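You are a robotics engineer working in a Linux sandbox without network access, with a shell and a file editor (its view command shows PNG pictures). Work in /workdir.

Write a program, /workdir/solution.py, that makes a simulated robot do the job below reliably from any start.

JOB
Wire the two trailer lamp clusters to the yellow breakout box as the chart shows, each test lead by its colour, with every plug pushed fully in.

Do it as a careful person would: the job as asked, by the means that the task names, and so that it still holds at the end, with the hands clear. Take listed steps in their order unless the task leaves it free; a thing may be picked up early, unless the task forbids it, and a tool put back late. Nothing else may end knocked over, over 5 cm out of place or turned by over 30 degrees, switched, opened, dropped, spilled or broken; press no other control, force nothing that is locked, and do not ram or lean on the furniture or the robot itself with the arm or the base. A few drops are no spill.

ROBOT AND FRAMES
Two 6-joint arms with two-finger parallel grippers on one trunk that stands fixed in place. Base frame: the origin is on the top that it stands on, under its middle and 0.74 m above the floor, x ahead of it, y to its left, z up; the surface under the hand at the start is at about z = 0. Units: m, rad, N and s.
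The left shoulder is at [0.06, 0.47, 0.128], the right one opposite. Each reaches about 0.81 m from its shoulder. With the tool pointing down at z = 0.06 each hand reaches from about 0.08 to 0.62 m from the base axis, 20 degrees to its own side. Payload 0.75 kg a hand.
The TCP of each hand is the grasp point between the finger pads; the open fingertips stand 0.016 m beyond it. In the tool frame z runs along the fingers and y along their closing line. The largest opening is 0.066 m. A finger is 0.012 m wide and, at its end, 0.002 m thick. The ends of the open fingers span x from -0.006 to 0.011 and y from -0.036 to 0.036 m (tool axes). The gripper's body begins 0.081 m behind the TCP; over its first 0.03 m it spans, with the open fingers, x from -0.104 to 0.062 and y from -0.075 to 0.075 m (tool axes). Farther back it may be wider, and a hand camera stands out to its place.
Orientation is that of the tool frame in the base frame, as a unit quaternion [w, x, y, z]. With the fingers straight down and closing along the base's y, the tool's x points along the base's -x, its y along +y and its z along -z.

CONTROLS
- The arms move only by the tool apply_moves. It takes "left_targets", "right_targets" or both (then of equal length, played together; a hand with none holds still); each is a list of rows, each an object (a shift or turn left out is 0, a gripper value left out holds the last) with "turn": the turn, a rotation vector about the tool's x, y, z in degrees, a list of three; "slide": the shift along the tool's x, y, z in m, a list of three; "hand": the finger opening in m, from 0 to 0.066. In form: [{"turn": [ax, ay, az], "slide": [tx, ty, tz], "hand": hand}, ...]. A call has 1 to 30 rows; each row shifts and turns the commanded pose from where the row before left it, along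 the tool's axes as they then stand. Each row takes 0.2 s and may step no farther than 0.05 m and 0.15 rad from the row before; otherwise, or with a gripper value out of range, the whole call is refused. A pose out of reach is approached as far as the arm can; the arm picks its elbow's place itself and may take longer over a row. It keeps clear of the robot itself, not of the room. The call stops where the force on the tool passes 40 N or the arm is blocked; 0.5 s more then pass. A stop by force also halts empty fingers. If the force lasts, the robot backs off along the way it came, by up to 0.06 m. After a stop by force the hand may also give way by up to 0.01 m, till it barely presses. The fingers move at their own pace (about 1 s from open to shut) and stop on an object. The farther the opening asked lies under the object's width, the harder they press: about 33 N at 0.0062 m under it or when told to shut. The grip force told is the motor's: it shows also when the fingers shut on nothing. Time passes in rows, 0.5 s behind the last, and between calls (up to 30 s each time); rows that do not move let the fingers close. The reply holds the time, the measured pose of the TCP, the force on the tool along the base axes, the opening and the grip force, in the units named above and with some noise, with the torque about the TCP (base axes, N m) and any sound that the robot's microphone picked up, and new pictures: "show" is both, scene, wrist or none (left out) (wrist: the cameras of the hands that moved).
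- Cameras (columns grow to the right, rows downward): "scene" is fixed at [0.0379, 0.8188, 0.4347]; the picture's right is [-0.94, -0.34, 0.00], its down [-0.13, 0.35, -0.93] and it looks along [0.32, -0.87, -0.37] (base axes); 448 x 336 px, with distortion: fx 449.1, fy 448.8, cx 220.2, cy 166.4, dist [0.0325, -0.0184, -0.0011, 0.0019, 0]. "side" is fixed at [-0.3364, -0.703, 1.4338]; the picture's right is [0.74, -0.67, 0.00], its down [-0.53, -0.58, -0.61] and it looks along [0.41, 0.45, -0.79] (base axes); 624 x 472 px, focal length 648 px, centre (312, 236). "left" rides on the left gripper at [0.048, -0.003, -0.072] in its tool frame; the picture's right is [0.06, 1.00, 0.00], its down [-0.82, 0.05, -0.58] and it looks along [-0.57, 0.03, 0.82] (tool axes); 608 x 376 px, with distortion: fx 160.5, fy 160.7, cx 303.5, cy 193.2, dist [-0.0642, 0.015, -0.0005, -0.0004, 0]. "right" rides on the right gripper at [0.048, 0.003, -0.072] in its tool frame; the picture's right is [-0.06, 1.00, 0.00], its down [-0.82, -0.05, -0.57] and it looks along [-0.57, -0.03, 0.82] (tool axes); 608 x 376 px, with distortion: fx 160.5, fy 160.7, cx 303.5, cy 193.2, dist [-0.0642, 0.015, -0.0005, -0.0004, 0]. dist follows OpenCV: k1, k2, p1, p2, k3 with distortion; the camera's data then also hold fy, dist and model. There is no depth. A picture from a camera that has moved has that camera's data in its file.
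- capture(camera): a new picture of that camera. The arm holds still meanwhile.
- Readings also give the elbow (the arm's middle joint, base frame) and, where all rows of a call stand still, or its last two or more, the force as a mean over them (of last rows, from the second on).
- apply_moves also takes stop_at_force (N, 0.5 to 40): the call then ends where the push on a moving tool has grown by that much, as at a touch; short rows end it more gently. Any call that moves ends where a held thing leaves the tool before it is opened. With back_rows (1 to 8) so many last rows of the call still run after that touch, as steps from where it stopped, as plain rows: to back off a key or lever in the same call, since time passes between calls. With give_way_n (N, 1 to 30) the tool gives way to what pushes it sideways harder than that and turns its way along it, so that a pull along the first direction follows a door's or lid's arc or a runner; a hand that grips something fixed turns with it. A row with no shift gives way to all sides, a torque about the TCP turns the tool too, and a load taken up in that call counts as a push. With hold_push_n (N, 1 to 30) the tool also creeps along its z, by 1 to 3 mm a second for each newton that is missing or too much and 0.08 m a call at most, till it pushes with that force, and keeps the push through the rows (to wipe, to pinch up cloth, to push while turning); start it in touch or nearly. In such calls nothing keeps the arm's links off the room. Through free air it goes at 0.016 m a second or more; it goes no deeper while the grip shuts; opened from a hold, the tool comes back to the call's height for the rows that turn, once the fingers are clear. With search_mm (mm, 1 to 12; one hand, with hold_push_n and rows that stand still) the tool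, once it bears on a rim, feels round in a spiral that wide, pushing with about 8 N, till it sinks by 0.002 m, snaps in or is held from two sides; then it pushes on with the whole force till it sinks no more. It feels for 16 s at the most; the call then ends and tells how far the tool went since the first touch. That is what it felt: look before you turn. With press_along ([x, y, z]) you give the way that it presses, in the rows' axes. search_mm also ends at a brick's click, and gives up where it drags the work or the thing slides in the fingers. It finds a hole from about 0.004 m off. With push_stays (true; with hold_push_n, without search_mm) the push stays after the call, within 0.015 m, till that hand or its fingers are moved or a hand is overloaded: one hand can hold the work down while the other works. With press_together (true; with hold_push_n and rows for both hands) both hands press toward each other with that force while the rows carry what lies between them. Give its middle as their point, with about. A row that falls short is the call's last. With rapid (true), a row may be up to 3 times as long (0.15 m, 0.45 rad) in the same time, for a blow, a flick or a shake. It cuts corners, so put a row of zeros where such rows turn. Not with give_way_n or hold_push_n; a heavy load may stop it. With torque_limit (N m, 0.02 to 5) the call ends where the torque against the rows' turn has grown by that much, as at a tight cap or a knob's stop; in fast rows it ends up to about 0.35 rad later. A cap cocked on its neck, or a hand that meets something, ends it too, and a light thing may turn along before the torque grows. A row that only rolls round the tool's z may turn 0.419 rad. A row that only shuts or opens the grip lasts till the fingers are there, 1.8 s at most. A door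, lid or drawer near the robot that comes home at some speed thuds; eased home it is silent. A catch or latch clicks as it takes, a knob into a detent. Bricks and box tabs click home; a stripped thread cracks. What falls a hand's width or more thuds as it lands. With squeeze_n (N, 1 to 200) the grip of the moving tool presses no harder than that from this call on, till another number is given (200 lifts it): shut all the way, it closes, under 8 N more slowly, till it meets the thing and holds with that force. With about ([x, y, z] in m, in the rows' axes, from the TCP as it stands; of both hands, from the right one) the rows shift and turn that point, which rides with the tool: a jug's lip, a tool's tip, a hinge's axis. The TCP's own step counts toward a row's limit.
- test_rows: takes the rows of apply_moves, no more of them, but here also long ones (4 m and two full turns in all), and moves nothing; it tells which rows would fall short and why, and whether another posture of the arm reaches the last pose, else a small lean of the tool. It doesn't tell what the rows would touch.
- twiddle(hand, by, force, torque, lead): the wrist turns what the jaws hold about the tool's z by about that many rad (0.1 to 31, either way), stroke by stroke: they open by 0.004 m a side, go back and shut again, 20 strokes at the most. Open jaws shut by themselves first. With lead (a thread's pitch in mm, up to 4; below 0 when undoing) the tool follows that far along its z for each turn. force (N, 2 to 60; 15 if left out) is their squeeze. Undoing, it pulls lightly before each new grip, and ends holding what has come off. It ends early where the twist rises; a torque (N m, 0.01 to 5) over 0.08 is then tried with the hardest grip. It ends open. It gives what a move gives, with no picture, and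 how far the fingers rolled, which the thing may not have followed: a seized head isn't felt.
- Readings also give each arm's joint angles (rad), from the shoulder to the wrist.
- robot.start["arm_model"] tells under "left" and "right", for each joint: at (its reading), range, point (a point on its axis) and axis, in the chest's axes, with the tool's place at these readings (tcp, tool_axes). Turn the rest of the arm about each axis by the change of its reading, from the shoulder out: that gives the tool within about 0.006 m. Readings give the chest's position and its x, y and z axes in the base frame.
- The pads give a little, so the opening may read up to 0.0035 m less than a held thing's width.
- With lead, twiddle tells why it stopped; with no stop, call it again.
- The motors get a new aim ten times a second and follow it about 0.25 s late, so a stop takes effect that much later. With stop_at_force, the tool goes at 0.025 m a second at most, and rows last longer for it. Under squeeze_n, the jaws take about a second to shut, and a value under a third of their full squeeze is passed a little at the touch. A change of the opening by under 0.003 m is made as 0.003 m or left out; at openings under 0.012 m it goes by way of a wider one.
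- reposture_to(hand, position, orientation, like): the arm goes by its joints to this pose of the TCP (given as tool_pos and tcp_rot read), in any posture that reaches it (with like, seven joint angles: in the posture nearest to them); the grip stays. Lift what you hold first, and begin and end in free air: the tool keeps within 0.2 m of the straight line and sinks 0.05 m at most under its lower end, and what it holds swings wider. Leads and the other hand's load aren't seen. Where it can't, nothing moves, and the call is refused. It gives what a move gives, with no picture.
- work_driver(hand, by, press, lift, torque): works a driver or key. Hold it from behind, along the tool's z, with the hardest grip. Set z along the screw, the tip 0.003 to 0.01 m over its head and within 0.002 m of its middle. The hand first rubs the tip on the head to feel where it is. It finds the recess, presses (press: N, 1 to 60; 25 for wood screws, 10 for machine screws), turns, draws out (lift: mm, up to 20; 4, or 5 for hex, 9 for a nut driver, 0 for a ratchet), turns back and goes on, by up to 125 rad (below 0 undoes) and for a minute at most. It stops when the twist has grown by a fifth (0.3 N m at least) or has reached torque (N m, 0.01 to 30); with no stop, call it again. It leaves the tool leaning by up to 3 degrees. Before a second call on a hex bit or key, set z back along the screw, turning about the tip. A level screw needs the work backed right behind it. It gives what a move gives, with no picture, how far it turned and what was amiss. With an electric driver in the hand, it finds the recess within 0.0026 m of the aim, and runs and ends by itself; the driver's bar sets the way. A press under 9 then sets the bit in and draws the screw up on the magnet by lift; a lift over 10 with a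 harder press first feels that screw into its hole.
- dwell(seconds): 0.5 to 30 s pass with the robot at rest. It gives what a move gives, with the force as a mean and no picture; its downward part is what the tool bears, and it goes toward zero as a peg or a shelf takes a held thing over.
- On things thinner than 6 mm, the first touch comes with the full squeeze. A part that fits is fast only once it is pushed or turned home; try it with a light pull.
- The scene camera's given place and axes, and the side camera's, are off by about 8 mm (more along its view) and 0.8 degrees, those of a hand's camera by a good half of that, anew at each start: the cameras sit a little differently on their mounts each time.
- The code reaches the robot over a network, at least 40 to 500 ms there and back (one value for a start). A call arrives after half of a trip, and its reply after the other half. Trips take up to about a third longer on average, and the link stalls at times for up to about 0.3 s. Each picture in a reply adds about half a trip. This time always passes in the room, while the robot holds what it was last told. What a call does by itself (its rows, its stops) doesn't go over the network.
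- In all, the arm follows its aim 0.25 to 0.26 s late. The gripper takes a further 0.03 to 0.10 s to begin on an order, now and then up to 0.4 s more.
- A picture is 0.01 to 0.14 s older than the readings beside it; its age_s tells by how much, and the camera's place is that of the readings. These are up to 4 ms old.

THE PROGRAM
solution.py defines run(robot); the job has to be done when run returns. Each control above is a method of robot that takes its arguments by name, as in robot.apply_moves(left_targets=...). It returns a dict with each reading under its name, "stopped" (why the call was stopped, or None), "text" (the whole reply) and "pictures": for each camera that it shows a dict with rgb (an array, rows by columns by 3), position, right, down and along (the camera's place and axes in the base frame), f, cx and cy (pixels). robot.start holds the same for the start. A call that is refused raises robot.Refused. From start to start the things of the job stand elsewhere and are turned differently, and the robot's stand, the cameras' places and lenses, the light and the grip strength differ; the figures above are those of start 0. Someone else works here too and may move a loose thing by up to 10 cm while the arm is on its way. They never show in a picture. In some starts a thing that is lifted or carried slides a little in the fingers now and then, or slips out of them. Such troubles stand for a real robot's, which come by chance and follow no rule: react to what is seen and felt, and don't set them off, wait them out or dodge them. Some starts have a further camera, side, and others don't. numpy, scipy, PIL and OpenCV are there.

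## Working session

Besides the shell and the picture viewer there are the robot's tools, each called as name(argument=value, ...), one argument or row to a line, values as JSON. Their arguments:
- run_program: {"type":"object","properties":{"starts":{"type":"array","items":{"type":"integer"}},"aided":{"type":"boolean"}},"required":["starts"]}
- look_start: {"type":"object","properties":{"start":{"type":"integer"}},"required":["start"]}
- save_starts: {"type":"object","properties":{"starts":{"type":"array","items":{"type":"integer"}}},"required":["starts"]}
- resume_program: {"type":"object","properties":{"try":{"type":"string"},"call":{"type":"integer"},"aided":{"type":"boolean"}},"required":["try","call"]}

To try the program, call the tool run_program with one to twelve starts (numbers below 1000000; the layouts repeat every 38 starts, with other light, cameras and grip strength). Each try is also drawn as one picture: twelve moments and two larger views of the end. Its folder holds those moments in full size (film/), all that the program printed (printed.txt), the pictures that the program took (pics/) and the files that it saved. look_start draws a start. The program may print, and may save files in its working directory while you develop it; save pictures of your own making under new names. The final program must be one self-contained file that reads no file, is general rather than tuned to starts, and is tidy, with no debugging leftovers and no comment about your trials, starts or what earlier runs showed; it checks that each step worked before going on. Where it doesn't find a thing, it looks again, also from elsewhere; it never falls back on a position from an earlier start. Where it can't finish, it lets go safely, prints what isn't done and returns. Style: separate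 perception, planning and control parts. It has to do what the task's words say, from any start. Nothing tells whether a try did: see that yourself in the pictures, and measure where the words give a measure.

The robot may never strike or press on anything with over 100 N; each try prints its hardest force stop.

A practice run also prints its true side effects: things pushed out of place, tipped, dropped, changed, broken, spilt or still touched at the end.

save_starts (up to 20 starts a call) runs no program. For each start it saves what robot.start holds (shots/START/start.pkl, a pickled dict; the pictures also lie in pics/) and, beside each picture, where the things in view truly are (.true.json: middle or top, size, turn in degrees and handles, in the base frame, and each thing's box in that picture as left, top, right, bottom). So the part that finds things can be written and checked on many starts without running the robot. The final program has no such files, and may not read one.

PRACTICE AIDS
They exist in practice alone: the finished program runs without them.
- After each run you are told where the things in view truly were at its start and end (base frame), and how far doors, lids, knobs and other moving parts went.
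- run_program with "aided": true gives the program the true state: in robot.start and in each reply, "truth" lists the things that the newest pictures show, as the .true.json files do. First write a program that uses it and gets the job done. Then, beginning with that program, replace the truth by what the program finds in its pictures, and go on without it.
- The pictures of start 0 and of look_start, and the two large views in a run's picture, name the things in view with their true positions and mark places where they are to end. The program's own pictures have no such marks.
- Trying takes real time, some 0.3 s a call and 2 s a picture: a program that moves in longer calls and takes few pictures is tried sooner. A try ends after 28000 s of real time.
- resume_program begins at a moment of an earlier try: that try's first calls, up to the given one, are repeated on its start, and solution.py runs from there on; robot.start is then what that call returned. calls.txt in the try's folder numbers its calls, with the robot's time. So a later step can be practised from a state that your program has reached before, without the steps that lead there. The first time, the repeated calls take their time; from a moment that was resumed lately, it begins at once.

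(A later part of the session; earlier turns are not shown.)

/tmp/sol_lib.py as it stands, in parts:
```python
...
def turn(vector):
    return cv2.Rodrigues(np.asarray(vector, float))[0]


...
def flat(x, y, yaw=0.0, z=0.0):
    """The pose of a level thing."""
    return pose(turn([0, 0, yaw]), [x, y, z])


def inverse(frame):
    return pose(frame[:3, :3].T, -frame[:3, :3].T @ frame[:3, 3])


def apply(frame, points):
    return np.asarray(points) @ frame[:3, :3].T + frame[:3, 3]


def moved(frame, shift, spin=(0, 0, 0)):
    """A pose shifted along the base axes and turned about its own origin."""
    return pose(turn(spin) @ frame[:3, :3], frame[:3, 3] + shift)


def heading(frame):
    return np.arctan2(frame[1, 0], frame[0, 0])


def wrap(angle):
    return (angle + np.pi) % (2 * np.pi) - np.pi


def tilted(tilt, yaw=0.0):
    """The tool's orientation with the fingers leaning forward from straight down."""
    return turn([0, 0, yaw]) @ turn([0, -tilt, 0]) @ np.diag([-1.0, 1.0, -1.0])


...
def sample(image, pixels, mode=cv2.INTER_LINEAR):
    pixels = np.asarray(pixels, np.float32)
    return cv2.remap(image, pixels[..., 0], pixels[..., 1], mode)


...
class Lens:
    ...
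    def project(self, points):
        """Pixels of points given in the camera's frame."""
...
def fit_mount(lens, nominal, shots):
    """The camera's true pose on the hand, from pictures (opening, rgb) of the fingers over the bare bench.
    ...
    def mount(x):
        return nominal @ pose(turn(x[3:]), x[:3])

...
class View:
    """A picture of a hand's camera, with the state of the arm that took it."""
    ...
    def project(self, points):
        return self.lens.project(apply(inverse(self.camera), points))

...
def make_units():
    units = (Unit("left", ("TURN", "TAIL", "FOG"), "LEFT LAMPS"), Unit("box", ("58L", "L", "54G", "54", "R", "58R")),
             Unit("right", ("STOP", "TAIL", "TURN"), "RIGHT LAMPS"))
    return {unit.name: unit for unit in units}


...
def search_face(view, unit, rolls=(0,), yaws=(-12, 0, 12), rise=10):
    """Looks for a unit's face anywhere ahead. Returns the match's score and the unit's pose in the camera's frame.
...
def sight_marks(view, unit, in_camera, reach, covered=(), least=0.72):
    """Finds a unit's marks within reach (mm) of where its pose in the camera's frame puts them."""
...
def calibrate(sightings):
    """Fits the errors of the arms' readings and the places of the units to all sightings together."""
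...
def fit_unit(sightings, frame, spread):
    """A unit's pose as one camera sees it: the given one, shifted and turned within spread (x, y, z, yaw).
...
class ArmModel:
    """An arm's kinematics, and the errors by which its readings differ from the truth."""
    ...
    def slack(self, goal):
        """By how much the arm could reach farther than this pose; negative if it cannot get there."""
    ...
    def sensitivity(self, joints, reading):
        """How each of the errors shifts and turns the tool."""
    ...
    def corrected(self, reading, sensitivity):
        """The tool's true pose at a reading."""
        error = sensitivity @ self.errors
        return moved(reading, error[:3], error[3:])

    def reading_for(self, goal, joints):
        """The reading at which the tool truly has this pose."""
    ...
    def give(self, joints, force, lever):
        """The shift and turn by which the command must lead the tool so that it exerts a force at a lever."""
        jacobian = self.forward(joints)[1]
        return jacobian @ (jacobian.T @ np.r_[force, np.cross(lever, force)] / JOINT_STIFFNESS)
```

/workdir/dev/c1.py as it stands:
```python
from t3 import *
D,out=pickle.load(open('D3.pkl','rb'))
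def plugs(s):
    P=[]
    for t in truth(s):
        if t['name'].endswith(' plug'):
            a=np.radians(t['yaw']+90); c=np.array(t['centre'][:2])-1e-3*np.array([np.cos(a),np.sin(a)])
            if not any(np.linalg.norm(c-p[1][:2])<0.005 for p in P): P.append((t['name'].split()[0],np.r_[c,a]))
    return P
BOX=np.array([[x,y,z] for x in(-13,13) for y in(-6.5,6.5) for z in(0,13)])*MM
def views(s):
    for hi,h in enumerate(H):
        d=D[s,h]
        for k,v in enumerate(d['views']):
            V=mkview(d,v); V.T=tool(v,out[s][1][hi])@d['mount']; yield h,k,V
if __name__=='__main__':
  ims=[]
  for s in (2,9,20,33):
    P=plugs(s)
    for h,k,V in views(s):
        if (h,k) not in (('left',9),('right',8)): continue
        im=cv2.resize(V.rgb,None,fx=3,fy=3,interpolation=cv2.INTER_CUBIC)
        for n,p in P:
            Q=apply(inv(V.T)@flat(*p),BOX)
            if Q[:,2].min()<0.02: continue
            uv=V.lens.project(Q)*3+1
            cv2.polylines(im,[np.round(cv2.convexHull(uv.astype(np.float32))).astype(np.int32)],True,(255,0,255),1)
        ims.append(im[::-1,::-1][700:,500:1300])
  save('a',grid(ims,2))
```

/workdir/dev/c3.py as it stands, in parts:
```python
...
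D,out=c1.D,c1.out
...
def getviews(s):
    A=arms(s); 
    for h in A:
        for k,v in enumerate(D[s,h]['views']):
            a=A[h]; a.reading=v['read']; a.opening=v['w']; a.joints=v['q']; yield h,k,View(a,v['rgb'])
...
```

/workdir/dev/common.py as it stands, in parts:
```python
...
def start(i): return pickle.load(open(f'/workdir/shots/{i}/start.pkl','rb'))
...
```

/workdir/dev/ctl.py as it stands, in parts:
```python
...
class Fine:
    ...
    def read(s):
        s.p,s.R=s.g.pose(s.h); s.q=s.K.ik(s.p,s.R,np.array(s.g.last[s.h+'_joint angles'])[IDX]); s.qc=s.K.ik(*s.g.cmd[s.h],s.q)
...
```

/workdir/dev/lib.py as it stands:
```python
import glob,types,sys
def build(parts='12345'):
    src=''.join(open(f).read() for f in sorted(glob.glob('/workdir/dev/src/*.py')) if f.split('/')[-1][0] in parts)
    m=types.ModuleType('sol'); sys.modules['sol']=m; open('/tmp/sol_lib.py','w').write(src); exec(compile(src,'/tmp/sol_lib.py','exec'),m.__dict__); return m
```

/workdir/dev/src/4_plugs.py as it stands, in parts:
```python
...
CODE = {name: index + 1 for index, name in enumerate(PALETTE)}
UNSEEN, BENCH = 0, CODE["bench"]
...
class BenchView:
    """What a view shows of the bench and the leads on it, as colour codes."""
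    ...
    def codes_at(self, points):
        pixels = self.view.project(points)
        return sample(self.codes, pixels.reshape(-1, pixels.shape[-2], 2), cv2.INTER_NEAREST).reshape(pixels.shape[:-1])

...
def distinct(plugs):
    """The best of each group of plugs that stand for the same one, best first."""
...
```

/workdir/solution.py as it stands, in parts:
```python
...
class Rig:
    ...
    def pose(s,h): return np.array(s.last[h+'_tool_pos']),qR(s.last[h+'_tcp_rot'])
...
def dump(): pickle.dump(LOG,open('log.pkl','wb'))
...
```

View /workdir/view/a.png

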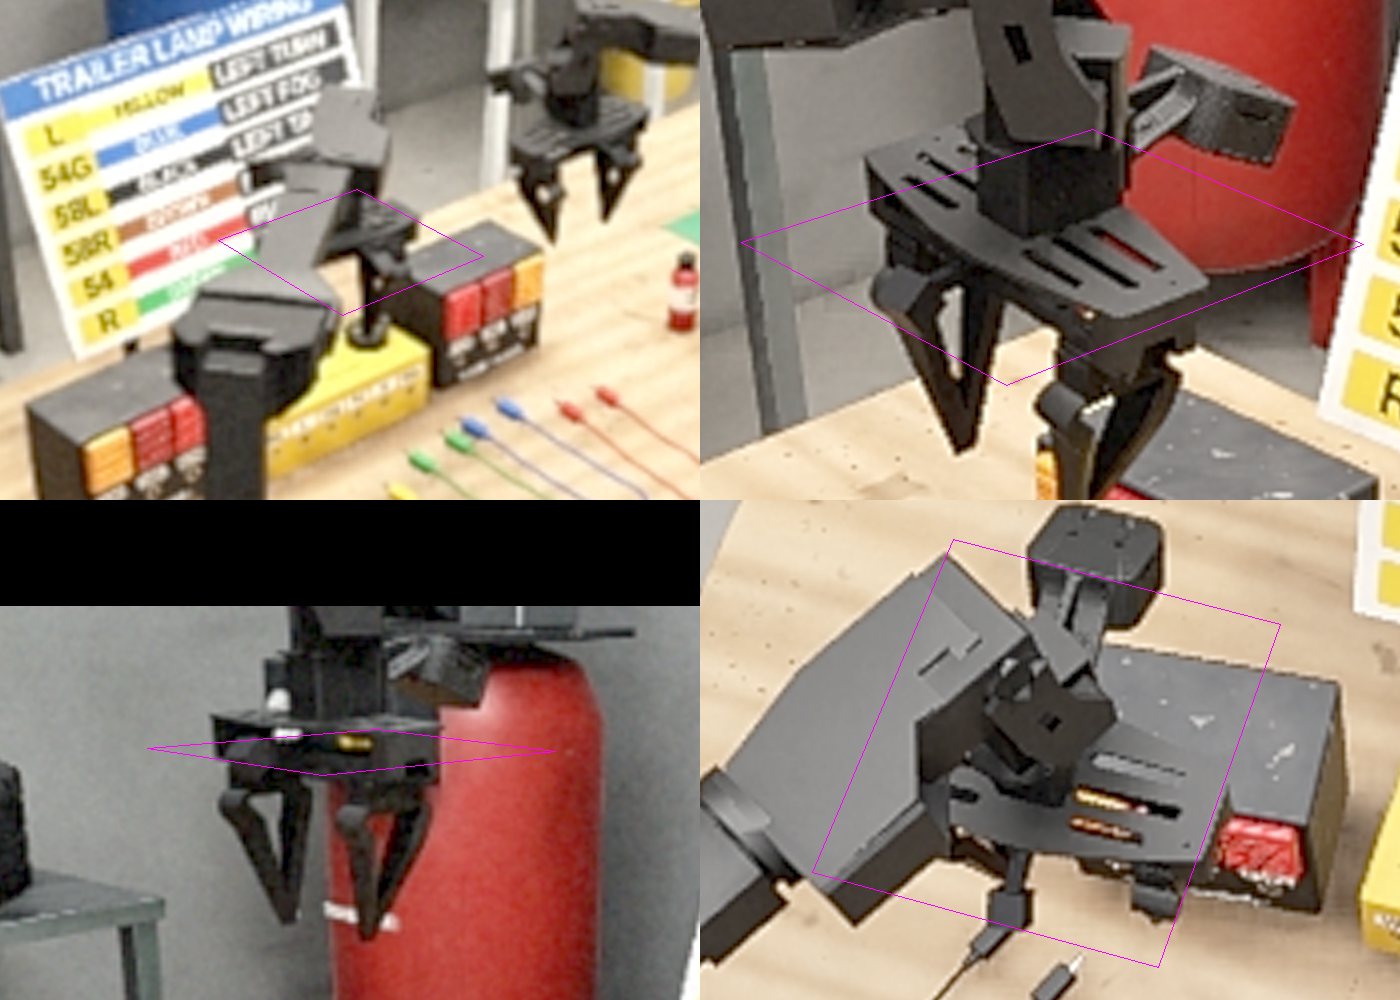

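```bash
cd /workdir/dev/src; cat >> 4_plugs.py <<'E'
def front_edge_shift(view, codes, colour, held):
    """How far the front top edge of a held plug is seen above where its assumed pose in the tool puts it.

    The pin's tip lies nearly on the same ray. Returns the shift as a vector in the tool's frame, or None."""
    edge = apply(held, [HALF_BODY - 0.5 * MM, 0, HALF_WIDTH - 0.5 * MM])
    ray = (edge - view.arm.mount[:3, 3]) * [1, 0, 1]
    up = np.cross(ray, held[:3, 1]) / np.linalg.norm(ray)
    steps = np.arange(-9, 9.01, 0.1) * MM
    points = edge + steps[:, None] * up + np.linspace(-2.5, 2.5, 5)[:, None, None] * MM * held[:3, 1]
    pixels = view.lens.project(apply(inverse(view.arm.mount), points))
    own = (sample(codes, pixels, cv2.INTER_NEAREST) == CODE[colour]).mean(0)
    below, above = np.convolve(own, np.ones(25) / 25)[:len(own)], np.convolve(own, np.ones(25) / 25)[24:]
    index = 25 + np.argmax((below - above)[25:-25])
    if below[index] - above[index] < 0.5:
        return None
    profile = sample(view.image, pixels).mean(0)
    for _ in range(2):
        window = profile[max(index - 22, 0):index + 23]
        inside, outside = window[:6].mean(0), window[-6:].mean(0)
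        share = np.clip((window - outside) @ (inside - outside) / (np.sum((inside - outside) ** 2) + 1), 0, 1)
        index = min(max(index - 22, 0) + round(share.sum() - 0.5), len(steps) - 1)
    return steps[index] * up


E
cat > 6_plan.py <<'E'
# ======================================================================================
# Planning: grips, and which plug goes where next
# ======================================================================================

SEATING_TILTS = np.array([30, 35]) * DEG
NARROW_OPEN = 25 * MM
CORD_LENGTH = 0.38
LEAST_SLACK = 12 * MM


def gripper_points():
    """Points on the outside of the fingers, their rail and the bracket above it (tool frame)."""
    sections = [(16, 0, 10, 15), (-3, -7, 14, 24), (-22, -14, 18, 33), (-40, -21, 22, 42), (-60, -28, 28, 48),
                (-66, -26, 26, 75), (-95, -26, 26, 75), (-81, -42, 62, 22), (-95, -104, -70, 24), (-130, -104, -70, 24)]
    return np.array([(x, y, z) for z, x0, x1, half in sections
                     for x in np.linspace(x0, x1, 3) for y in np.linspace(-half, half, 5)]) * MM


GRIPPER = gripper_points()


def grip_on(plug_frame, tilt, twist=0.0, height=0.0):
    """The tool's pose for gripping a plug by its sides, the fingers' heels a little behind its middle."""
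    rotation = tilted(tilt, twist)
    heel = turn([0, 0, twist]) @ [-5 * MM, 0, height - HALF_WIDTH]
    return plug_frame @ pose(rotation, heel - rotation @ FINGER_HEEL)


def backed(tool, distance):
    """A tool pose drawn back along its fingers."""
    return moved(tool, -distance * tool[:3, 2])


def clearance(points, boxes):
    """The least distance of any of the points from any of the boxes (frame, low, high)."""
    gaps = [1.0]
    for frame, low, high in boxes:
        local = apply(inverse(frame), points)
        gaps.append(np.linalg.norm(np.maximum(0, np.maximum(low - local, local - high)), axis=-1).min())
    return min(gaps)


def cord_path(first, second):
    """Roughly where a lead's cord lies between its plugs' poses, seen from above."""
    ends = [apply(frame, [-25 * MM, 0, 0])[:2] for frame in (first, second)]
    t = np.linspace(0, 1, 60)[:, None]
    for handle in np.arange(0.02, 0.3, 0.01):
        path = (ends[0] * (1 - t) ** 3 + 3 * (ends[0] - handle * first[:2, 0]) * (1 - t) ** 2 * t
                + 3 * (ends[1] - handle * second[:2, 0]) * (1 - t) * t ** 2 + ends[1] * t ** 3)
        if np.linalg.norm(np.diff(path, axis=0), axis=1).sum() > CORD_LENGTH - 0.02:
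            break
    return path


@dataclass
class Step:
    """Pick a plug up with an arm and seat it in a socket or, if socket is None, lay it down at a pose."""

    plug: Plug
    arm: object
    tilt: float
    twist: float
    socket: tuple
    goal: np.ndarray
    cost: float


class Scene:
    """What is known of the units, the seated plugs and the loose ones."""

    def __init__(self):
        self.units = make_units()
        self.seated = set()
        self.plugs, self.benches = [], []

    def seat(self, socket):
        return self.units[socket[0]].seat(socket[1])

    def open_sockets(self, colour):
        return [socket for socket in CHART[colour] if socket not in self.seated]

    def obstacles(self, margin=0.0):
        """Boxes (frame, low, high) round the units and the seated plugs."""
        boxes = [(unit.frame, unit.low, unit.high) for unit in self.units.values()]
        boxes += [(self.seat(socket), np.array([-25, -7, -7]) * MM, np.array([13, 7, 7]) * MM) for socket in self.seated]
        return [(frame, low - margin, high + margin) for frame, low, high in boxes]

    def busy_share(self, points, ignore=None):
        """The share of the points (rows of them) at which the nearest view shows something other than bench."""
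        middle = points.reshape(-1, 3).mean(0)
        codes = np.full(points.shape[:-1], UNSEEN)
        for bench in sorted(self.benches, key=lambda b: -np.linalg.norm(b.eye[:2] - middle[:2])):
            seen = bench.codes_at(points)
            codes = np.where(seen != UNSEEN, seen, codes)
        return np.mean(np.where(codes == UNSEEN, 0.1, (codes != BENCH) & (codes != CODE.get(ignore))))

    def clutter(self, plug):
        """How much of the room that the fingers need at a plug is taken by other leads."""
        zone = np.stack(np.meshgrid(np.arange(-18, 15), np.arange(-14, 15), [HALF_WIDTH / MM]), -1)[:, :, 0] * MM
        return self.busy_share(apply(plug.frame, zone), ignore=plug.colour)


class Planner:
    def __init__(self, scene, arms):
        self.scene, self.arms = scene, arms

    def can_grip(self, arm, plug_frame, tilt, twist=0.0):
        tool = grip_on(plug_frame, tilt, twist)
        if abs(wrap(heading(plug_frame) + twist)) > 105 * DEG:
            return False
        if min(clearance(apply(backed(tool, back), GRIPPER), self.scene.obstacles()) for back in (0, 0.02, 0.05)) < 3 * MM:
            return False
        return arm.model.slack(tool) > LEAST_SLACK

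    def can_seat(self, arm, socket, tilt):
        return arm.model.slack(grip_on(self.scene.seat(socket), tilt)) > LEAST_SLACK

    def strain(self, plug, goal, mate):
        """The cost of pulling a lead's plugs far apart, or of crossing its cord, by moving one of them."""
        if mate is None:
            return 0.0
        stretch = max(0.0, np.linalg.norm(goal[:2, 3] - mate[:2, 3]) - 0.26)
        crossed = (plug.place[1] - mate[1, 3]) * (goal[1, 3] - mate[1, 3]) < 0
        return 40 * stretch + 3 * crossed

    def burden(self, colour):
        """The cost of the loose plugs that a lead's cord would lie over once it is wired."""
        path = cord_path(*(self.scene.seat(socket) for socket in CHART[colour]))
        gaps = [np.linalg.norm(path - plug.place, axis=1).min() for plug in self.scene.plugs if plug.colour != colour]
        return sum(2 * np.clip(2 - gap / 0.02, 0, 1) for gap in gaps)

    def seating(self, plug, socket, mate):
        """The step that seats a plug at once, if one arm reaches both it and the socket."""
        goal = self.scene.seat(socket)
        for tilt in SEATING_TILTS:
            arms = [arm for arm in self.arms if self.can_seat(arm, socket, tilt) and self.can_grip(arm, plug.frame, tilt)]
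            if arms:
                arm = max(arms, key=lambda a: min(a.model.slack(grip_on(f, tilt)) for f in (goal, plug.frame)))
                return Step(plug, arm, tilt, 0.0, socket, goal, self.strain(plug, goal, mate))
        return None

    def shifting(self, plug, socket, mate):
        """The step that lays a plug on a free spot from which it can be seated."""
        grips = [(arm, tilt * DEG, twist) for tilt in (30, 15, 45, 0) for twist in (0.0, np.pi) for arm in self.arms]
        grip = next((g for g in grips if self.can_grip(g[0], plug.frame, *g[1:])), None)
        seaters = [arm for arm in self.arms if self.can_seat(arm, socket, SEATING_TILTS[0])]
        if grip is None or not seaters:
            return None
        arm, tilt, twist = grip
        yaw = 0.0 if twist == 0 else np.sign(heading(plug.frame)) * 80 * DEG
        zone = np.stack(np.meshgrid(np.arange(-36, 33, 2), np.arange(-22, 23, 2), [0]), -1)[:, :, 0] * MM
        target = self.scene.seat(socket)
        front = min(unit.frame[0, 3] for unit in self.scene.units.values())
        spots = []
        for x in np.arange(0.2, front - 0.07, 0.015):
            for y in np.arange(-0.24, 0.4, 0.01):
                goal = flat(x, y, yaw, HALF_WIDTH)
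                cost = self.strain(plug, goal, mate) + 25 * self.scene.busy_share(apply(goal, zone))
                cost += 5 * abs(x - (front - 0.11)) + 3 * abs(y - target[1, 3]) + 2 * abs(y - plug.place[1])
                spots.append((cost, goal))
        for cost, goal in sorted(spots, key=lambda spot: spot[0]):
            if arm.model.slack(grip_on(goal, tilt, twist)) > 2 * LEAST_SLACK and self.can_grip(arm, goal, tilt, twist) and \
                    any(other.model.slack(grip_on(goal, SEATING_TILTS[0])) > 2 * LEAST_SLACK for other in seaters):
                return Step(plug, arm, tilt, twist, None, goal, 1 + cost)
        return None

    def steps_for(self, colour):
        """The possible next steps with a lead; its left plug goes to the left one of its sockets."""
        plugs = sorted((plug for plug in self.scene.plugs if plug.colour == colour), key=lambda plug: plug.place[1])
        sockets = sorted(self.scene.open_sockets(colour), key=lambda socket: self.scene.seat(socket)[1, 3])
        ends = [self.scene.seat(socket) for socket in CHART[colour] if socket in self.scene.seated]
        if len(plugs) == 1 and len(sockets) == 2:
            sockets = [min(sockets, key=lambda socket: abs(self.scene.seat(socket)[1, 3] - plugs[0].place[1]))]
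        for plug, socket in zip(plugs, sockets):
            mate = next(iter(ends + [other.frame for other in plugs if other is not plug]), None)
            step = self.seating(plug, socket, mate) or self.shifting(plug, socket, mate)
            if step:
                step.cost += 20 * self.scene.clutter(plug)
                yield step

    def next_step(self, current):
        """The cheapest step; the lead that is in hand at present is preferred."""
        steps = []
        for colour in CHART:
            for step in self.steps_for(colour):
                step.cost += -3 if colour == current else self.burden(colour)
                steps.append(step)
        return min(steps, key=lambda step: step.cost, default=None)


E
cat > 7_control.py <<'E'
# ======================================================================================
# Control
# ======================================================================================


class Mishap(Exception):
    """A step did not work out."""


class Arm:
    """An arm's latest state. Readings and commands are in the motors' terms; tool is the true pose."""

    def __init__(self, start, name):
        self.name, self.side = name, 1 if name == "left" else -1
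        picture = start["pictures"][name]
        self.model, self.lens = ArmModel(start, name), Lens(picture)
        self.update(start)
        axes = Rotation.from_matrix(np.transpose([picture["right"], picture["down"], picture["along"]]))
        self.mount = inverse(self.reading) @ pose(axes.as_matrix(), picture["position"])
        self.command, self.view = self.reading, None

    def update(self, reply):
        rotation = Rotation.from_quat(np.roll(reply[self.name + "_tcp_rot"], -1))
        self.reading = pose(rotation.as_matrix(), reply[self.name + "_tool_pos"])
        self.joints = np.array(reply[self.name + "_joint angles"])[MOVING_JOINTS]
        self.opening = reply[self.name + "_gripper_width"]

    @property
    def tool(self):
        return self.model.corrected(self.reading, self.model.sensitivity(self.joints, self.reading))

    def rows_through(self, commands, pace):
        """Rows that take the command in straight lines through these poses."""
        rows = []
        for goal in commands:
            shift = goal[:3, 3] - self.command[:3, 3]
            spin = Rotation.from_matrix(self.command[:3, :3].T @ goal[:3, :3]).as_rotvec()
            count = int(max(np.linalg.norm(shift) / pace, np.linalg.norm(spin) / 0.13)) + 1
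            for index in range(count):
                axes = self.command[:3, :3] @ turn(spin * index / count)
                rows.append({"slide": (axes.T @ shift / count).tolist(), "turn": (spin / count / DEG).tolist()})
            self.command = goal
        return rows


class Rig:
    """Moves the arms and keeps their state."""

    def __init__(self, robot):
        self.robot = robot
        self.arms = [Arm(robot.start, name) for name in ("left", "right")]
        self.heard = ""

    def take(self, reply, moving):
        self.heard += str(reply.get("heard", ""))
        for arm in self.arms:
            arm.update(reply)
            if arm.name in reply.get("pictures", {}):
                arm.view = View(arm, reply["pictures"][arm.name]["rgb"])
        if reply["stopped"] or "measured one" in reply["text"]:
            for arm in moving:
                arm.command = arm.reading
            raise Mishap(reply["stopped"] or "a pose was out of reach")

    def anchor(self, arm, goal):
        """Goes to a pose by the joints, which ties the command to a known pose."""
        arm.command = arm.model.reading_for(goal, arm.joints)
        orientation = np.roll(Rotation.from_matrix(arm.command[:3, :3]).as_quat(), 1)
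        reply = self.robot.reposture_to(hand=arm.name, position=arm.command[:3, 3].tolist(), orientation=orientation.tolist(),
                                        like=list(self.robot.start[arm.name + "_joint angles"]))
        self.take(reply, [arm])

    def drive(self, commands, opening=None, look=False, pace=0.04):
        """Takes each arm's command through its poses; opening is given to all of them at the start."""
        rows = {arm: arm.rows_through(path, pace) or [{}] for arm, path in commands.items()}
        length = max(len(each) for each in rows.values())
        if look and length > 1:
            length += 1
        for each in rows.values():
            each.extend({} for _ in range(length - len(each)))
            if opening is not None:
                each[0]["hand"] = float(opening)
        for first in range(0, length, 30):
            targets = {arm.name + "_targets": each[first:first + 30] for arm, each in rows.items()}
            show = "wrist" if look and first + 30 >= length else "none"
            self.take(self.robot.apply_moves(show=show, **targets), rows)

    def move(self, paths, **options):
        """Takes each arm's tool through true poses, to within the joints' friction."""
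        self.drive({arm: [arm.model.reading_for(goal, arm.joints) for goal in path] for arm, path in paths.items()}, **options)

    def steer(self, arm, point, places, **options):
        """Takes a point of the tool through places, making up at each for what it missed the one before by.

        The joints' friction stays the same only while they keep moving one way, so the tool must already
        have come along this line."""
        for place in places:
            self.drive({arm: [moved(arm.command, place - apply(arm.tool, point))]}, **options)

    def set_opening(self, arm, opening, look=False):
        self.drive({arm: []}, opening=opening, look=look)


class Push:
    """Presses a point of the tool along a direction with a chosen force, by leading the soft joints that far."""

    def __init__(self, rig, arm, point, direction):
        self.rig, self.arm, self.point, self.direction = rig, arm, point, direction
        self.command, self.start = arm.command, apply(arm.tool, point)
        self.give = arm.model.give(arm.joints, direction, self.start - arm.tool[:3, 3])

    @property
    def advance(self):
        return (apply(self.arm.tool, self.point) - self.start) @ self.direction

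    def press(self, force, lead=0.0):
        shift = self.direction * (self.advance + lead) + self.give[:3] * force
        self.rig.drive({self.arm: [moved(self.command, shift, self.give[3:] * force)]})


E
cat > 8_job.py <<'E'
# ======================================================================================
# The work
# ======================================================================================

CARRY_HEIGHT = 0.095


def note(*words):
    pass


class Job:
    def __init__(self, robot):
        self.rig, self.scene = Rig(robot), Scene()
        self.arms = self.rig.arms
        self.planner = Planner(self.scene, self.arms)

    # ---- Getting to know the cameras and the room

    def calibrate_cameras(self):
        for arm in self.arms:
            self.rig.anchor(arm, pose(tilted(0), [0.24, 0.24 * arm.side, 0.22]))
        shots = {arm: [] for arm in self.arms}
        for opening in (WIDE_OPEN, NARROW_OPEN):
            self.rig.move({arm: [pose(tilted(-25 * DEG), [0.22, 0.025 + 0.225 * arm.side, 0.12])] for arm in self.arms}, opening=opening)
            self.rig.drive({arm: [] for arm in self.arms}, look=True)
            for arm in self.arms:
                shots[arm].append((arm.opening, arm.view.rgb))
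        for arm in self.arms:
            arm.mount, agreement = fit_mount(arm.lens, arm.mount, shots[arm])
            note("mount", arm.name, agreement)

    def sightings_in(self, view, reach):
        return [s for unit in self.scene.units.values()
                for s in sight_marks(view, unit, inverse(view.camera) @ unit.frame, reach, self.scene.seated)]

    def survey(self):
        units = self.scene.units
        self.rig.move({arm: [pose(tilted(45 * DEG), [0.29, 0.035 + 0.13 * arm.side, 0.15])] for arm in self.arms},
                      opening=WIDE_OPEN, look=True)
        sightings = []
        for arm in self.arms:
            for unit in (units["box"], units[arm.name]):
                score, in_camera = search_face(arm.view, unit, rolls=(-6, -3, 0, 3, 6), rise=40)
                frame = arm.view.camera @ in_camera
                unit.frame = flat(*frame[:2, 3])
                seen = sight_marks(arm.view, unit, in_camera, 8, least=0.6)
                note("search", arm.name, unit.name, score, len(seen), frame[:3, 3])
                sightings += seen
        calibrate(sightings)
        views = [arm.view for arm in self.arms]
        for targets in ((("left", 0.0), ("box", -0.08)), (("box", 0.05), ("right", 0.0))):
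            goals = [units[name].frame @ pose(tilted(42 * DEG), [-0.11, offset, 0.085]) for name, offset in targets]
            if goals[1][1, 3] > 0.03:
                goals[1][1, 3] = 0.03
            self.rig.move({arm: [goal] for arm, goal in zip(self.arms, goals)}, look=True)
            views += [arm.view for arm in self.arms]
        for reach in (12, 4):
            sightings = [s for view in views for s in self.sightings_in(view, reach)]
            calibrate(sightings)
        errors = [np.linalg.norm(s.view.project(apply(s.unit.frame, s.point)) - s.pixel) for s in sightings]
        note("calibrated", len(sightings), np.median(errors), [(*u.frame[:2, 3], heading(u.frame) / DEG) for u in units.values()])

    # ---- Looking at the bench

    def raised(self, arm):
        """The tool's pose drawn up to where it clears the plugs and cords."""
        tool = arm.tool
        return backed(tool, max(0.0, CARRY_HEIGHT - tool[2, 3]) / max(0.5, -tool[2, 2]))

    def parked(self, arm):
        return pose(tilted(5 * DEG), [0.24, 0.04 + 0.36 * arm.side, 0.24])

    def overview(self):
        scene = self.scene
        scene.benches, found = [], []
        for x, tilt, spread in ((0.29, 12, 0.16), (0.22, 0, 0.22), (0.31, 20, 0.11), (0.3, 10, 0.26)):
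            self.rig.move({arm: [self.raised(arm), pose(tilted(tilt * DEG), [x, 0.045 + spread * arm.side, 0.2])] for arm in self.arms},
                          opening=WIDE_OPEN, look=True)
            for arm in self.arms:
                bench = BenchView(arm.view, scene.obstacles(3 * MM))
                scene.benches.append(bench)
                found += [plug for colour in CHART if scene.open_sockets(colour) for plug in bench.plugs(colour)]
            scene.plugs = [plug for colour in CHART
                           for plug in distinct([p for p in found if p.colour == colour])[:len(scene.open_sockets(colour))]]
            if sum(plug.score > 0.62 for plug in scene.plugs) + len(scene.seated) == len(COLOUR_OF):
                break

    # ---- Picking and laying

    def hover(self, step):
        """Goes to just over a plug and finds it anew from there."""
        arm, plug = step.arm, step.plug
        paths = {other: [self.parked(other)] for other in self.arms if other is not arm}
        for _ in range(4):
            if not self.planner.can_grip(arm, plug.frame, step.tilt, step.twist):
                break
            above = backed(grip_on(plug.frame, step.tilt, step.twist), 0.06)
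            paths[arm] = [backed(above, 0.03), above]
            self.rig.move(paths, look=True)
            paths = {}
            bench = BenchView(arm.view, self.scene.obstacles(3 * MM))
            seen = min(bench.plugs(plug.colour, plug.place), key=lambda p: np.linalg.norm(p.place - plug.place), default=None)
            if seen is None:
                break
            note("hover", seen.score, (seen.place - plug.place) / MM, wrap(heading(seen.frame) - heading(plug.frame)) / DEG)
            close = np.linalg.norm(seen.place - plug.place) < 12 * MM and abs(wrap(heading(seen.frame) - heading(plug.frame))) < 12 * DEG
            plug = seen
            if close:
                return plug
        raise Mishap(f"the {plug.colour} plug was not where it could be gripped")

    def pick(self, step):
        """Grips a plug. Returns its pose in the tool's frame."""
        arm, plug = step.arm, self.hover(step)
        tool = grip_on(plug.frame, step.tilt, step.twist)
        self.rig.move({arm: [backed(tool, 0.03)]}, opening=NARROW_OPEN)
        heel = apply(tool, FINGER_HEEL)
        self.rig.steer(arm, FINGER_HEEL, [heel - back * MM * tool[:3, 2] for back in (16, 7, 0)])
        note("down", (apply(arm.tool, FINGER_HEEL) - heel) / MM)
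        self.rig.set_opening(arm, 0.0, look=True)
        held = inverse(arm.tool) @ plug.frame
        note("grip", arm.opening, held[:3, 3] / MM)
        if not 10 * MM < arm.opening < 13.3 * MM:
            raise Mishap(f"the grip on the {plug.colour} plug is not clean")
        along = held[:3, 0] * [1, 0, 1] / np.linalg.norm(held[[0, 2], 0])
        across = np.array([0, np.sign(held[1, 1]), 0])
        return pose(np.c_[along, across, np.cross(along, across)], held[:3, 3] * [1, 0, 1])

    def lay(self, step, held):
        arm = step.arm
        tool = moved(step.goal @ inverse(held), [0, 0, 1.5 * MM])
        over = moved(tool, [0, 0, CARRY_HEIGHT - tool[2, 3]])
        self.rig.move({arm: [self.raised(arm), over, moved(tool, [0, 0, 0.02])]})
        self.rig.steer(arm, np.zeros(3), [tool[:3, 3] + [0, 0, 8 * MM], tool[:3, 3]])
        self.rig.set_opening(arm, NARROW_OPEN)

    # ---- Seating

    def check_hold(self, arm, colour, held):
        """Looks at the held plug against the bench. Returns its pose in the tool's frame."""
        bench = BenchView(arm.view, [])
        shift = front_edge_shift(arm.view, bench.all_codes, colour, held)
        note("hold", arm.opening, None if shift is None else shift / MM)
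        if arm.opening < 10 * MM or shift is None:
            raise Mishap(f"the {colour} plug is no longer held well")
        return moved(held, shift)

    def locate(self, arm, unit, frame, reach, spread):
        sightings = sight_marks(arm.view, unit, inverse(arm.view.camera) @ frame, reach, self.scene.seated)
        if not sightings:
            return frame, []
        found, agreed = fit_unit(sightings, frame, spread)
        note("locate", len(sightings), len(agreed), (found - frame)[:3, 3] / MM, (heading(found) - heading(frame)) / DEG)
        return found, agreed

    def push_home(self, arm, tip, frame, hole):
        push = Push(self.rig, arm, tip, frame[:3, 0])
        gap = (hole - push.start) @ push.direction
        self.rig.heard = ""
        force, trace = 2.0, []
        push.press(force, gap + MM)
        while "snap" not in self.rig.heard:
            depth = push.advance - gap
            trace.append(f"{force:.0f}:{depth / MM:.1f}")
            if (force > 9 and depth < 3 * MM) or force > 32 or depth > PIN + 5 * MM:
                break
            before = push.advance
            push.press(force)
            if push.advance - before < 1.5 * MM:
                force += 2
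        note("push", " ".join(trace), "end", force, (push.advance - gap) / MM, self.rig.heard)
        push.press(0.0)
        return push.advance - gap

    def seat(self, step, held):
        arm, colour = step.arm, step.plug.colour
        unit, label = self.scene.units[step.socket[0]], step.socket[1]
        held = self.check_hold(arm, colour, held)
        path = [self.raised(arm)]
        for offset in np.array([(0, 0), (0, 0), (0, 2.5), (0, -2.5), (2.5, 0), (-2.5, 0)]) * MM:
            ahead = unit.frame @ pose(place=unit.sockets[label] * [1, 1, 0])
            self.rig.move({arm: path + [ahead @ pose(tilted(5 * DEG), [-0.14, 0, 0.1])]}, look=True)
            held = self.check_hold(arm, colour, held)
            self.rig.move({arm: [ahead @ pose(tilted(42 * DEG), [-0.1, 0, 0.09])]}, look=True)
            frame, agreed = self.locate(arm, unit, unit.frame, 10, [0.01, 0.01, 0.002, 0.05])
            if len(agreed) < 3:
                raise Mishap(f"the {unit.name} unit was not found")
            unit.frame = flat(*frame[:2, 3], heading(frame))
            tip = apply(held, PIN_TIP)
            way = frame[:3, :3] @ [1, 0, -0.2]
            touching = frame @ pose(place=unit.sockets[label] - PIN_TIP) @ inverse(held)
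            self.rig.move({arm: [moved(touching, -0.05 * way), moved(touching, -0.02 * way)]}, look=True)
            frame, _ = self.locate(arm, unit, frame, 5, [0.001, 0.002, 0.002, 0.002])
            hole = apply(frame, unit.sockets[label] + [0, *offset])
            self.rig.steer(arm, tip, [hole - back * MM * way for back in (12, 7, 4, 1)])
            note("aim", (apply(arm.tool, tip) - hole + MM * way) / MM, np.round(arm.tool @ held, 3)[1:3, 0] / DEG)
            depth = self.push_home(arm, tip, frame, hole)
            if "snap" in self.rig.heard:
                self.rig.set_opening(arm, NARROW_OPEN)
                self.scene.seated.add(step.socket)
                return
            if depth > 3 * MM:
                raise Mishap(f"the {colour} plug did not go fully in")
            path = [moved(arm.tool, -0.04 * way)]
        raise Mishap(f"the {colour} plug did not find its socket")

    def let_go(self, arm):
        self.rig.set_opening(arm, NARROW_OPEN)

    def work(self):
        self.calibrate_cameras()
        self.survey()
        current = None
        for _ in range(30):
            if len(self.scene.seated) == len(COLOUR_OF):
                break
            self.overview()
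            step = self.planner.next_step(current)
            if step is None:
                break
            current = step.plug.colour
            note("STEP", current, step.arm.name, step.socket, step.plug.place, heading(step.plug.frame) / DEG, step.goal[:2, 3], step.cost)
            try:
                held = self.pick(step)
                if step.socket:
                    self.seat(step, held)
                else:
                    self.lay(step, held)
            except Mishap as mishap:
                note("MISHAP", mishap)
                self.let_go(step.arm)
            self.rig.move({step.arm: [self.raised(step.arm)]})
        self.rig.move({arm: [self.raised(arm), self.parked(arm)] for arm in self.arms})


def run(robot):
    Job(robot).work()
E
cd ..; cat > hooks.py <<'E'


# ---- dev hooks
import pickle as _pk, time as _time
_LOG=[]; _NOTES=[]; _N=[0]; _JOB=[None]; _T=[0]
def _fmt(w):
    if isinstance(w,(float,np.floating)): return '%.3g'%w
    if isinstance(w,(np.ndarray,list,tuple)): return '('+','.join(_fmt(x) for x in w)+')'
    return str(w)
def note(*words):
    _NOTES.append((_N[0],_T[0],words)); open('notes.txt','a').write('%d t%.0f '%(_N[0],_T[0])+' '.join(_fmt(w) for w in words)+'\n')
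class _Spy:
    def __init__(s,r): s._r=r; s.start=r.start; s.Refused=r.Refused; _LOG.append(dict(name='start',reply=r.start))
    def __getattr__(s,name):
        def call(**kw):
            r=getattr(s._r,name)(**kw); _N[0]+=1; _T[0]=r.get('time_s',_T[0])
            e=dict(name=name,n=_N[0],kw={k:v for k,v in kw.items() if not k.endswith('targets')},reply={k:v for k,v in r.items() if k!='pictures'})
            e['pics']={c:cv2.imencode('.png',p['rgb'])[1] for c,p in r.get('pictures',{}).items()}
            j=_JOB[0]
            if j: e['cmd']={a.name:a.command.copy() for a in j.arms}; e['units']={n:u.frame for n,u in j.scene.units.items()}; e['seated']=set(j.scene.seated); e['cal']={a.name:(a.mount,a.model.errors) for a in j.arms}
            _LOG.append(e)
            if r.get('heard') and 'snap' not in str(r['heard']): note('HEARD',r['heard'])
            if r.get('stopped'): note('STOPPED',r['stopped'])
            return r
        return call
_init=Job.__init__
def _init2(s,robot): _init(s,robot); _JOB[0]=s
Job.__init__=_init2
_run=run
def run(robot):
    t=_time.process_time()
    try: _run(_Spy(robot))
    finally:
        _pk.dump((_LOG,_NOTES),open('log2.pkl','wb'))
        c=lambda k:sum(n[2][0]==k for n in _NOTES)
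        print('seated',len(_JOB[0].scene.seated),'steps',c('STEP'),'pushes',c('push'),'mishaps',c('MISHAP'),'calls',_N[0],'t',_T[0],'cpu %.0f'%(_time.process_time()-t))
E
cat > build.sh <<'E'
#!/bin/bash
cd /workdir/dev; cat src/*.py > /workdir/solution.py
[ "$1" = final ] || cat hooks.py $1 >> /workdir/solution.py
python -c "import ast;ast.parse(open('/workdir/solution.py').read())"; python -m pyflakes /workdir/solution.py 2>/dev/null; wc -l /workdir/solution.py
E
chmod +x build.sh; ./build.sh
cat > c5.py <<'E'
from c3 import *
S=lib.build('123456'); from sol import *
import c3; 
for k,v in S.__dict__.items():
    if not k.startswith('__'): setattr(c3,k,v)
for s in (2,9,20):
    sc=Scene(); sc.units=c3.units(s); F=[]; A={}
    for h,k,V in c3.getviews(s):
        A[h]=V.arm
        if k==5:
            B=BenchView(V,sc.obstacles(3*MM)); sc.benches.append(B); F+=[p for c in CHART for p in B.plugs(c)]
    sc.plugs=distinct(F); P=Planner(sc,list(A.values())); t=time.time()
    print(s,A['left'].model.span,A['left'].model.wrist)
    for c in CHART:
        for st in P.steps_for(c): print(c,st.arm.name,st.socket,st.plug.place.round(3),st.goal[:2,3].round(3),'%.0f %.1f clutter %.2f burden %.1f'%(st.tilt/DEG,st.cost,sc.clutter(st.plug),P.burden(c)))
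    print(time.time()-t)
E
python c5.py
```

```text
1302 /workdir/solution.py
2 0.6058510847864971 [-0.   0.  -0.2]
yellow left ('box', 'L') [0.34 0.07] [0.42 0.11] 30 0.0 clutter 0.00 burden 4.2
yellow left ('left', 'TURN') [0.33 0.12] [0.44 0.32] 30 0.3 clutter 0.00 burden 4.2
blue right None [ 0.38 -0.11] [ 0.29 -0.09] 30 3.1 clutter 0.00 burden 5.5
blue left ('left', 'FOG') [ 0.38 -0.06] [0.45 0.23] 30 3.3 clutter 0.00 burden 5.5
black left ('box', '58L') [0.38 0.3 ] [0.42 0.14] 30 0.0 clutter 0.00 burden 4.0
black left ('left', 'TAIL') [0.35 0.34] [0.45 0.27] 30 3.6 clutter 0.03 burden 4.0
brown left None [0.32 0.18] [ 0.29 -0.01] 30 2.8 clutter 0.00 burden 4.7
brown left ('box', '58R') [0.3  0.22] [ 0.42 -0.03] 30 3.8 clutter 0.04 burden 4.7
red right ('right', 'STOP') [ 0.33 -0.2 ] [ 0.43 -0.1 ] 30 3.9 clutter 0.04 burden 4.3
red right ('box', '54') [ 0.33 -0.16] [0.42 0.04] 30 1.5 clutter 0.07 burden 4.3
green right ('right', 'TURN') [ 0.37 -0.03] [ 0.43 -0.2 ] 30 0.0 clutter 0.00 burden 3.5
green left ('box', 'R') [0.36 0.02] [0.42 0.01] 30 0.0 clutter 0.00 burden 3.5
0.4711453914642334
9 0.6059179145654808 [-0.  -0.  -0.2]
yellow left ('box', 'L') [0.39 0.09] [0.44 0.1 ] 30 0.0 clutter 0.00 burden 2.4
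yellow left ('left', 'TURN') [0.4  0.14] [0.44 0.3 ] 30 0.0 clutter 0.00 burden 2.4
blue right None [ 0.38 -0.14] [ 0.26 -0.1 ] 30 4.1 clutter 0.00 burden 6.6
blue right None [ 0.38 -0.09] [0.32 0.07] 30 1.9 clutter 0.00 burden 6.6
black left ('box', '58L') [0.33 0.28] [0.44 0.14] 30 0.0 clutter 0.00 burden 3.1
black left ('left', 'TAIL') [0.33 0.32] [0.44 0.26] 30 3.5 clutter 0.03 burden 3.1
brown left None [0.39 0.18] [0.32 0.07] 30 2.0 clutter 0.00 burden 3.6
brown left ('box', '58R') [0.39 0.23] [ 0.44 -0.03] 30 3.0 clutter 0.00 burden 3.6
red right ('right', 'STOP') [ 0.28 -0.2 ] [ 0.46 -0.11] 30 3.5 clutter 0.03 burden 4.2
red right ('box', '54') [ 0.3  -0.15] [0.44 0.03] 30 2.2 clutter 0.07 burden 4.2
green right ('right', 'TURN') [ 0.4 -0. ] [ 0.44 -0.2 ] 30 0.0 clutter 0.00 burden 2.0
green left ('box', 'R') [0.39 0.05] [0.44 0.  ] 30 0.0 clutter 0.00 burden 2.0
0.8025193214416504
20 0.6058807244034164 [-0.   0.  -0.2]
yellow left ('box', 'L') [0.38 0.08] [0.44 0.1 ] 30 0.0 clutter 0.00 burden 2.4
yellow left ('left', 'TURN') [0.37 0.13] [0.45 0.3 ] 30 0.0 clutter 0.00 burden 2.4
blue right None [ 0.38 -0.13] [ 0.28 -0.09] 30 2.1 clutter 0.00 burden 4.7
blue right None [ 0.36 -0.09] [ 0.3  -0.07] 30 2.2 clutter 0.01 burden 4.7
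black left ('box', '58L') [0.3  0.24] [0.44 0.13] 30 1.8 clutter 0.09 burden 4.0
black left ('left', 'TAIL') [0.31 0.29] [0.45 0.26] 30 0.2 clutter 0.01 burden 4.0
brown left None [0.39 0.19] [0.38 0.05] 30 3.0 clutter 0.00 burden 3.8
brown left ('box', '58R') [0.39 0.23] [ 0.44 -0.04] 30 3.0 clutter 0.00 burden 3.8
red right ('right', 'STOP') [ 0.33 -0.24] [ 0.44 -0.12] 30 4.1 clutter 0.06 burden 5.6
red right ('box', '54') [ 0.31 -0.19] [0.44 0.03] 30 1.9 clutter 0.04 burden 5.6
green right ('right', 'TURN') [ 0.35 -0.03] [ 0.43 -0.21] 30 0.0 clutter 0.00 burden 1.9
green right ('box', 'R') [0.34 0.02] [ 0.44 -0.01] 30 0.0 clutter 0.00 burden 1.9
0.6560773849487305
```

run_program(
  starts=[2,9,20],
  aided=true,
)

```text
start 2: the program crashed; ended at 609 s after 355 calls; force stops 0; side effects: none; picture: runs/014_start2/film.png
truly, at the start (base frame, m): yellow test lead middle [0.221, 0.095, 0.003]; yellow plug middle [0.339, 0.119, 0.007], turned -88.0 degrees; yellow plug middle [0.341, 0.07, 0.007], turned -90.0 degrees; blue test lead middle [0.262, -0.089, 0.003]; blue plug middle [0.38, -0.063, 0.007], turned -89.0 degrees; blue plug middle [0.381, -0.113, 0.007], turned -89.0 degrees; black test lead middle [0.281, 0.248, 0.003]; black plug middle [0.36, 0.34, 0.007], turned -52.0 degrees; black plug middle [0.39, 0.3, 0.007], turned -52.0 degrees; brown test lead middle [0.215, 0.144, 0.003]; brown plug middle [0.31, 0.221, 0.007], turned -61.0 degrees; brown plug middle [0.329, 0.181, 0.007], turned -65.0 degrees; red test lead middle [0.217, -0.172, 0.003]; red plug middle [0.337, -0.158, 0.007], turned -95.0 degrees; red plug middle [0.333, -0.208, 0.007], turned -95.0 degrees; green test lead middle [0.253, -0.01, 0.003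]
truly, at the end (base frame, m): yellow test lead middle [0.221, 0.095, 0.003]; yellow plug middle [0.339, 0.119, 0.007], turned -88.0 degrees; yellow plug middle [0.341, 0.07, 0.007], turned -90.0 degrees; blue test lead middle [0.261, -0.089, 0.003]; blue plug middle [0.38, -0.063, 0.007], turned -89.0 degrees; blue plug middle [0.381, -0.113, 0.007], turned -89.0 degrees; black test lead middle [0.281, 0.248, 0.003]; black plug middle [0.36, 0.34, 0.007], turned -52.0 degrees; black plug middle [0.39, 0.3, 0.007], turned -52.0 degrees; brown test lead middle [0.215, 0.144, 0.003]; brown plug middle [0.31, 0.221, 0.007], turned -61.0 degrees; brown plug middle [0.329, 0.181, 0.007], turned -65.0 degrees; red test lead middle [0.217, -0.174, 0.003]; red plug middle [0.337, -0.158, 0.007], turned -95.0 degrees; red plug middle [0.333, -0.209, 0.007], turned -91.0 degrees; green test lead middle [0.299, -0.137, 0.012]
Traceback (most recent call last):
  File "solution.py", line 1300, in run
    _pk.dump((_LOG,_NOTES),open('log2.pkl','wb'))
    ~~~~~~~~^^^^^^^^^^^^^^^^^^^^^^^^^^^^^^^^^^^^^
_pickle.PicklingError: Can't pickle <class '<run_path>.Mishap'>: import of module '<run_path>' failed

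start 9: the program crashed; ended at 634 s after 351 calls; force stops 0; side effects: none; picture: runs/014_start9/film.png
truly, at the start (base frame, m): yellow test lead middle [0.278, 0.142, 0.003]; yellow plug middle [0.399, 0.134, 0.007], turned -102.0 degrees; yellow plug middle [0.385, 0.086, 0.007], turned -108.0 degrees; blue test lead middle [0.266, -0.138, 0.008]; blue plug middle [0.378, -0.094, 0.007], turned -85.0 degrees; blue plug middle [0.382, -0.144, 0.007], turned -85.0 degrees; black test lead middle [0.221, 0.251, 0.003]; black plug middle [0.331, 0.321, 0.007], turned -65.0 degrees; black plug middle [0.327, 0.275, 0.007], turned -59.0 degrees; brown test lead middle [0.273, 0.201, 0.004]; brown plug middle [0.393, 0.225, 0.007], turned -90.0 degrees; brown plug middle [0.391, 0.175, 0.007], turned -94.0 degrees; red test lead middle [0.186, -0.128, 0.003]; red plug middle [0.304, -0.157, 0.007], turned -116.0 degrees; red plug middle [0.282, -0.202, 0.007], turned -116.0 degrees; green test lead middle [0.277, 0.006, 0.003]
truly, at the end (base frame, m): yellow test lead middle [0.278, 0.142, 0.003]; yellow plug middle [0.399, 0.134, 0.007], turned -102.0 degrees; yellow plug middle [0.385, 0.086, 0.007], turned -108.0 degrees; blue test lead middle [0.267, -0.142, 0.007]; blue plug middle [0.378, -0.094, 0.007], turned -85.0 degrees; blue plug middle [0.382, -0.144, 0.007], turned -83.0 degrees; black test lead middle [0.221, 0.251, 0.003]; black plug middle [0.331, 0.321, 0.007], turned -65.0 degrees; black plug middle [0.327, 0.275, 0.007], turned -59.0 degrees; brown test lead middle [0.273, 0.201, 0.004]; brown plug middle [0.393, 0.225, 0.007], turned -90.0 degrees; brown plug middle [0.391, 0.175, 0.007], turned -94.0 degrees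; red test lead middle [0.186, -0.128, 0.003]; red plug middle [0.304, -0.157, 0.007], turned -116.0 degrees; red plug middle [0.282, -0.202, 0.007], turned -116.0 degrees; green test lead middle [0.304, -0.129, 0.014]
Traceback (most recent call last):
  File "solution.py", line 1300, in run
    _pk.dump((_LOG,_NOTES),open('log2.pkl','wb'))
    ~~~~~~~~^^^^^^^^^^^^^^^^^^^^^^^^^^^^^^^^^^^^^
_pickle.PicklingError: Can't pickle <class '<run_path>.Mishap'>: import of module '<run_path>' failed

start 20: the program crashed; ended at 615 s after 386 calls; force stops 0; side effects: none; picture: runs/014_start20/film.png
truly, at the start (base frame, m): yellow test lead middle [0.255, 0.09, 0.003]; yellow plug middle [0.368, 0.134, 0.007], turned -81.0 degrees; yellow plug middle [0.376, 0.085, 0.007], turned -81.0 degrees; blue test lead middle [0.26, -0.155, 0.003]; blue plug middle [0.357, -0.083, 0.007], turned -65.0 degrees; blue plug middle [0.379, -0.128, 0.007], turned -65.0 degrees; black test lead middle [0.185, 0.271, 0.003]; black plug middle [0.304, 0.296, 0.007], turned -90.0 degrees; black plug middle [0.303, 0.246, 0.007], turned -90.0 degrees; brown test lead middle [0.272, 0.21, 0.002]; brown plug middle [0.392, 0.238, 0.007], turned -95.0 degrees; brown plug middle [0.388, 0.188, 0.007], turned -95.0 degrees; red test lead middle [0.212, -0.26, 0.003]; red plug middle [0.311, -0.189, 0.007], turned -66.0 degrees; red plug middle [0.331, -0.235, 0.007], turned -66.0 degrees; green test lead middle [0.228, -0.015, 0.003]
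truly, at the end (base frame, m): yellow test lead middle [0.256, 0.204, 0.004]; yellow plug middle [0.359, 0.311, 0.007], turned -57.0 degrees; yellow plug middle [0.366, 0.107, 0.007], turned -111.0 degrees; blue test lead middle [0.26, -0.156, 0.003]; blue plug middle [0.357, -0.083, 0.007], turned -65.0 degrees; blue plug middle [0.379, -0.128, 0.007], turned -65.0 degrees; black test lead middle [0.185, 0.271, 0.002]; black plug middle [0.304, 0.296, 0.007], turned -90.0 degrees; black plug middle [0.304, 0.246, 0.007], turned -89.0 degrees; brown test lead middle [0.272, 0.21, 0.002]; brown plug middle [0.392, 0.238, 0.007], turned -95.0 degrees; brown plug middle [0.388, 0.188, 0.007], turned -95.0 degrees; red test lead middle [0.212, -0.26, 0.003]; red plug middle [0.311, -0.189, 0.007], turned -66.0 degrees; red plug middle [0.331, -0.235, 0.007], turned -66.0 degrees; green test lead middle [0.33, -0.101, 0.017]
Traceback (most recent call last):
  File "solution.py", line 1300, in run
    _pk.dump((_LOG,_NOTES),open('log2.pkl','wb'))
    ~~~~~~~~^^^^^^^^^^^^^^^^^^^^^^^^^^^^^^^^^^^^^
_pickle.PicklingError: Can't pickle <class '<run_path>.Mishap'>: import of module '<run_path>' failed
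```

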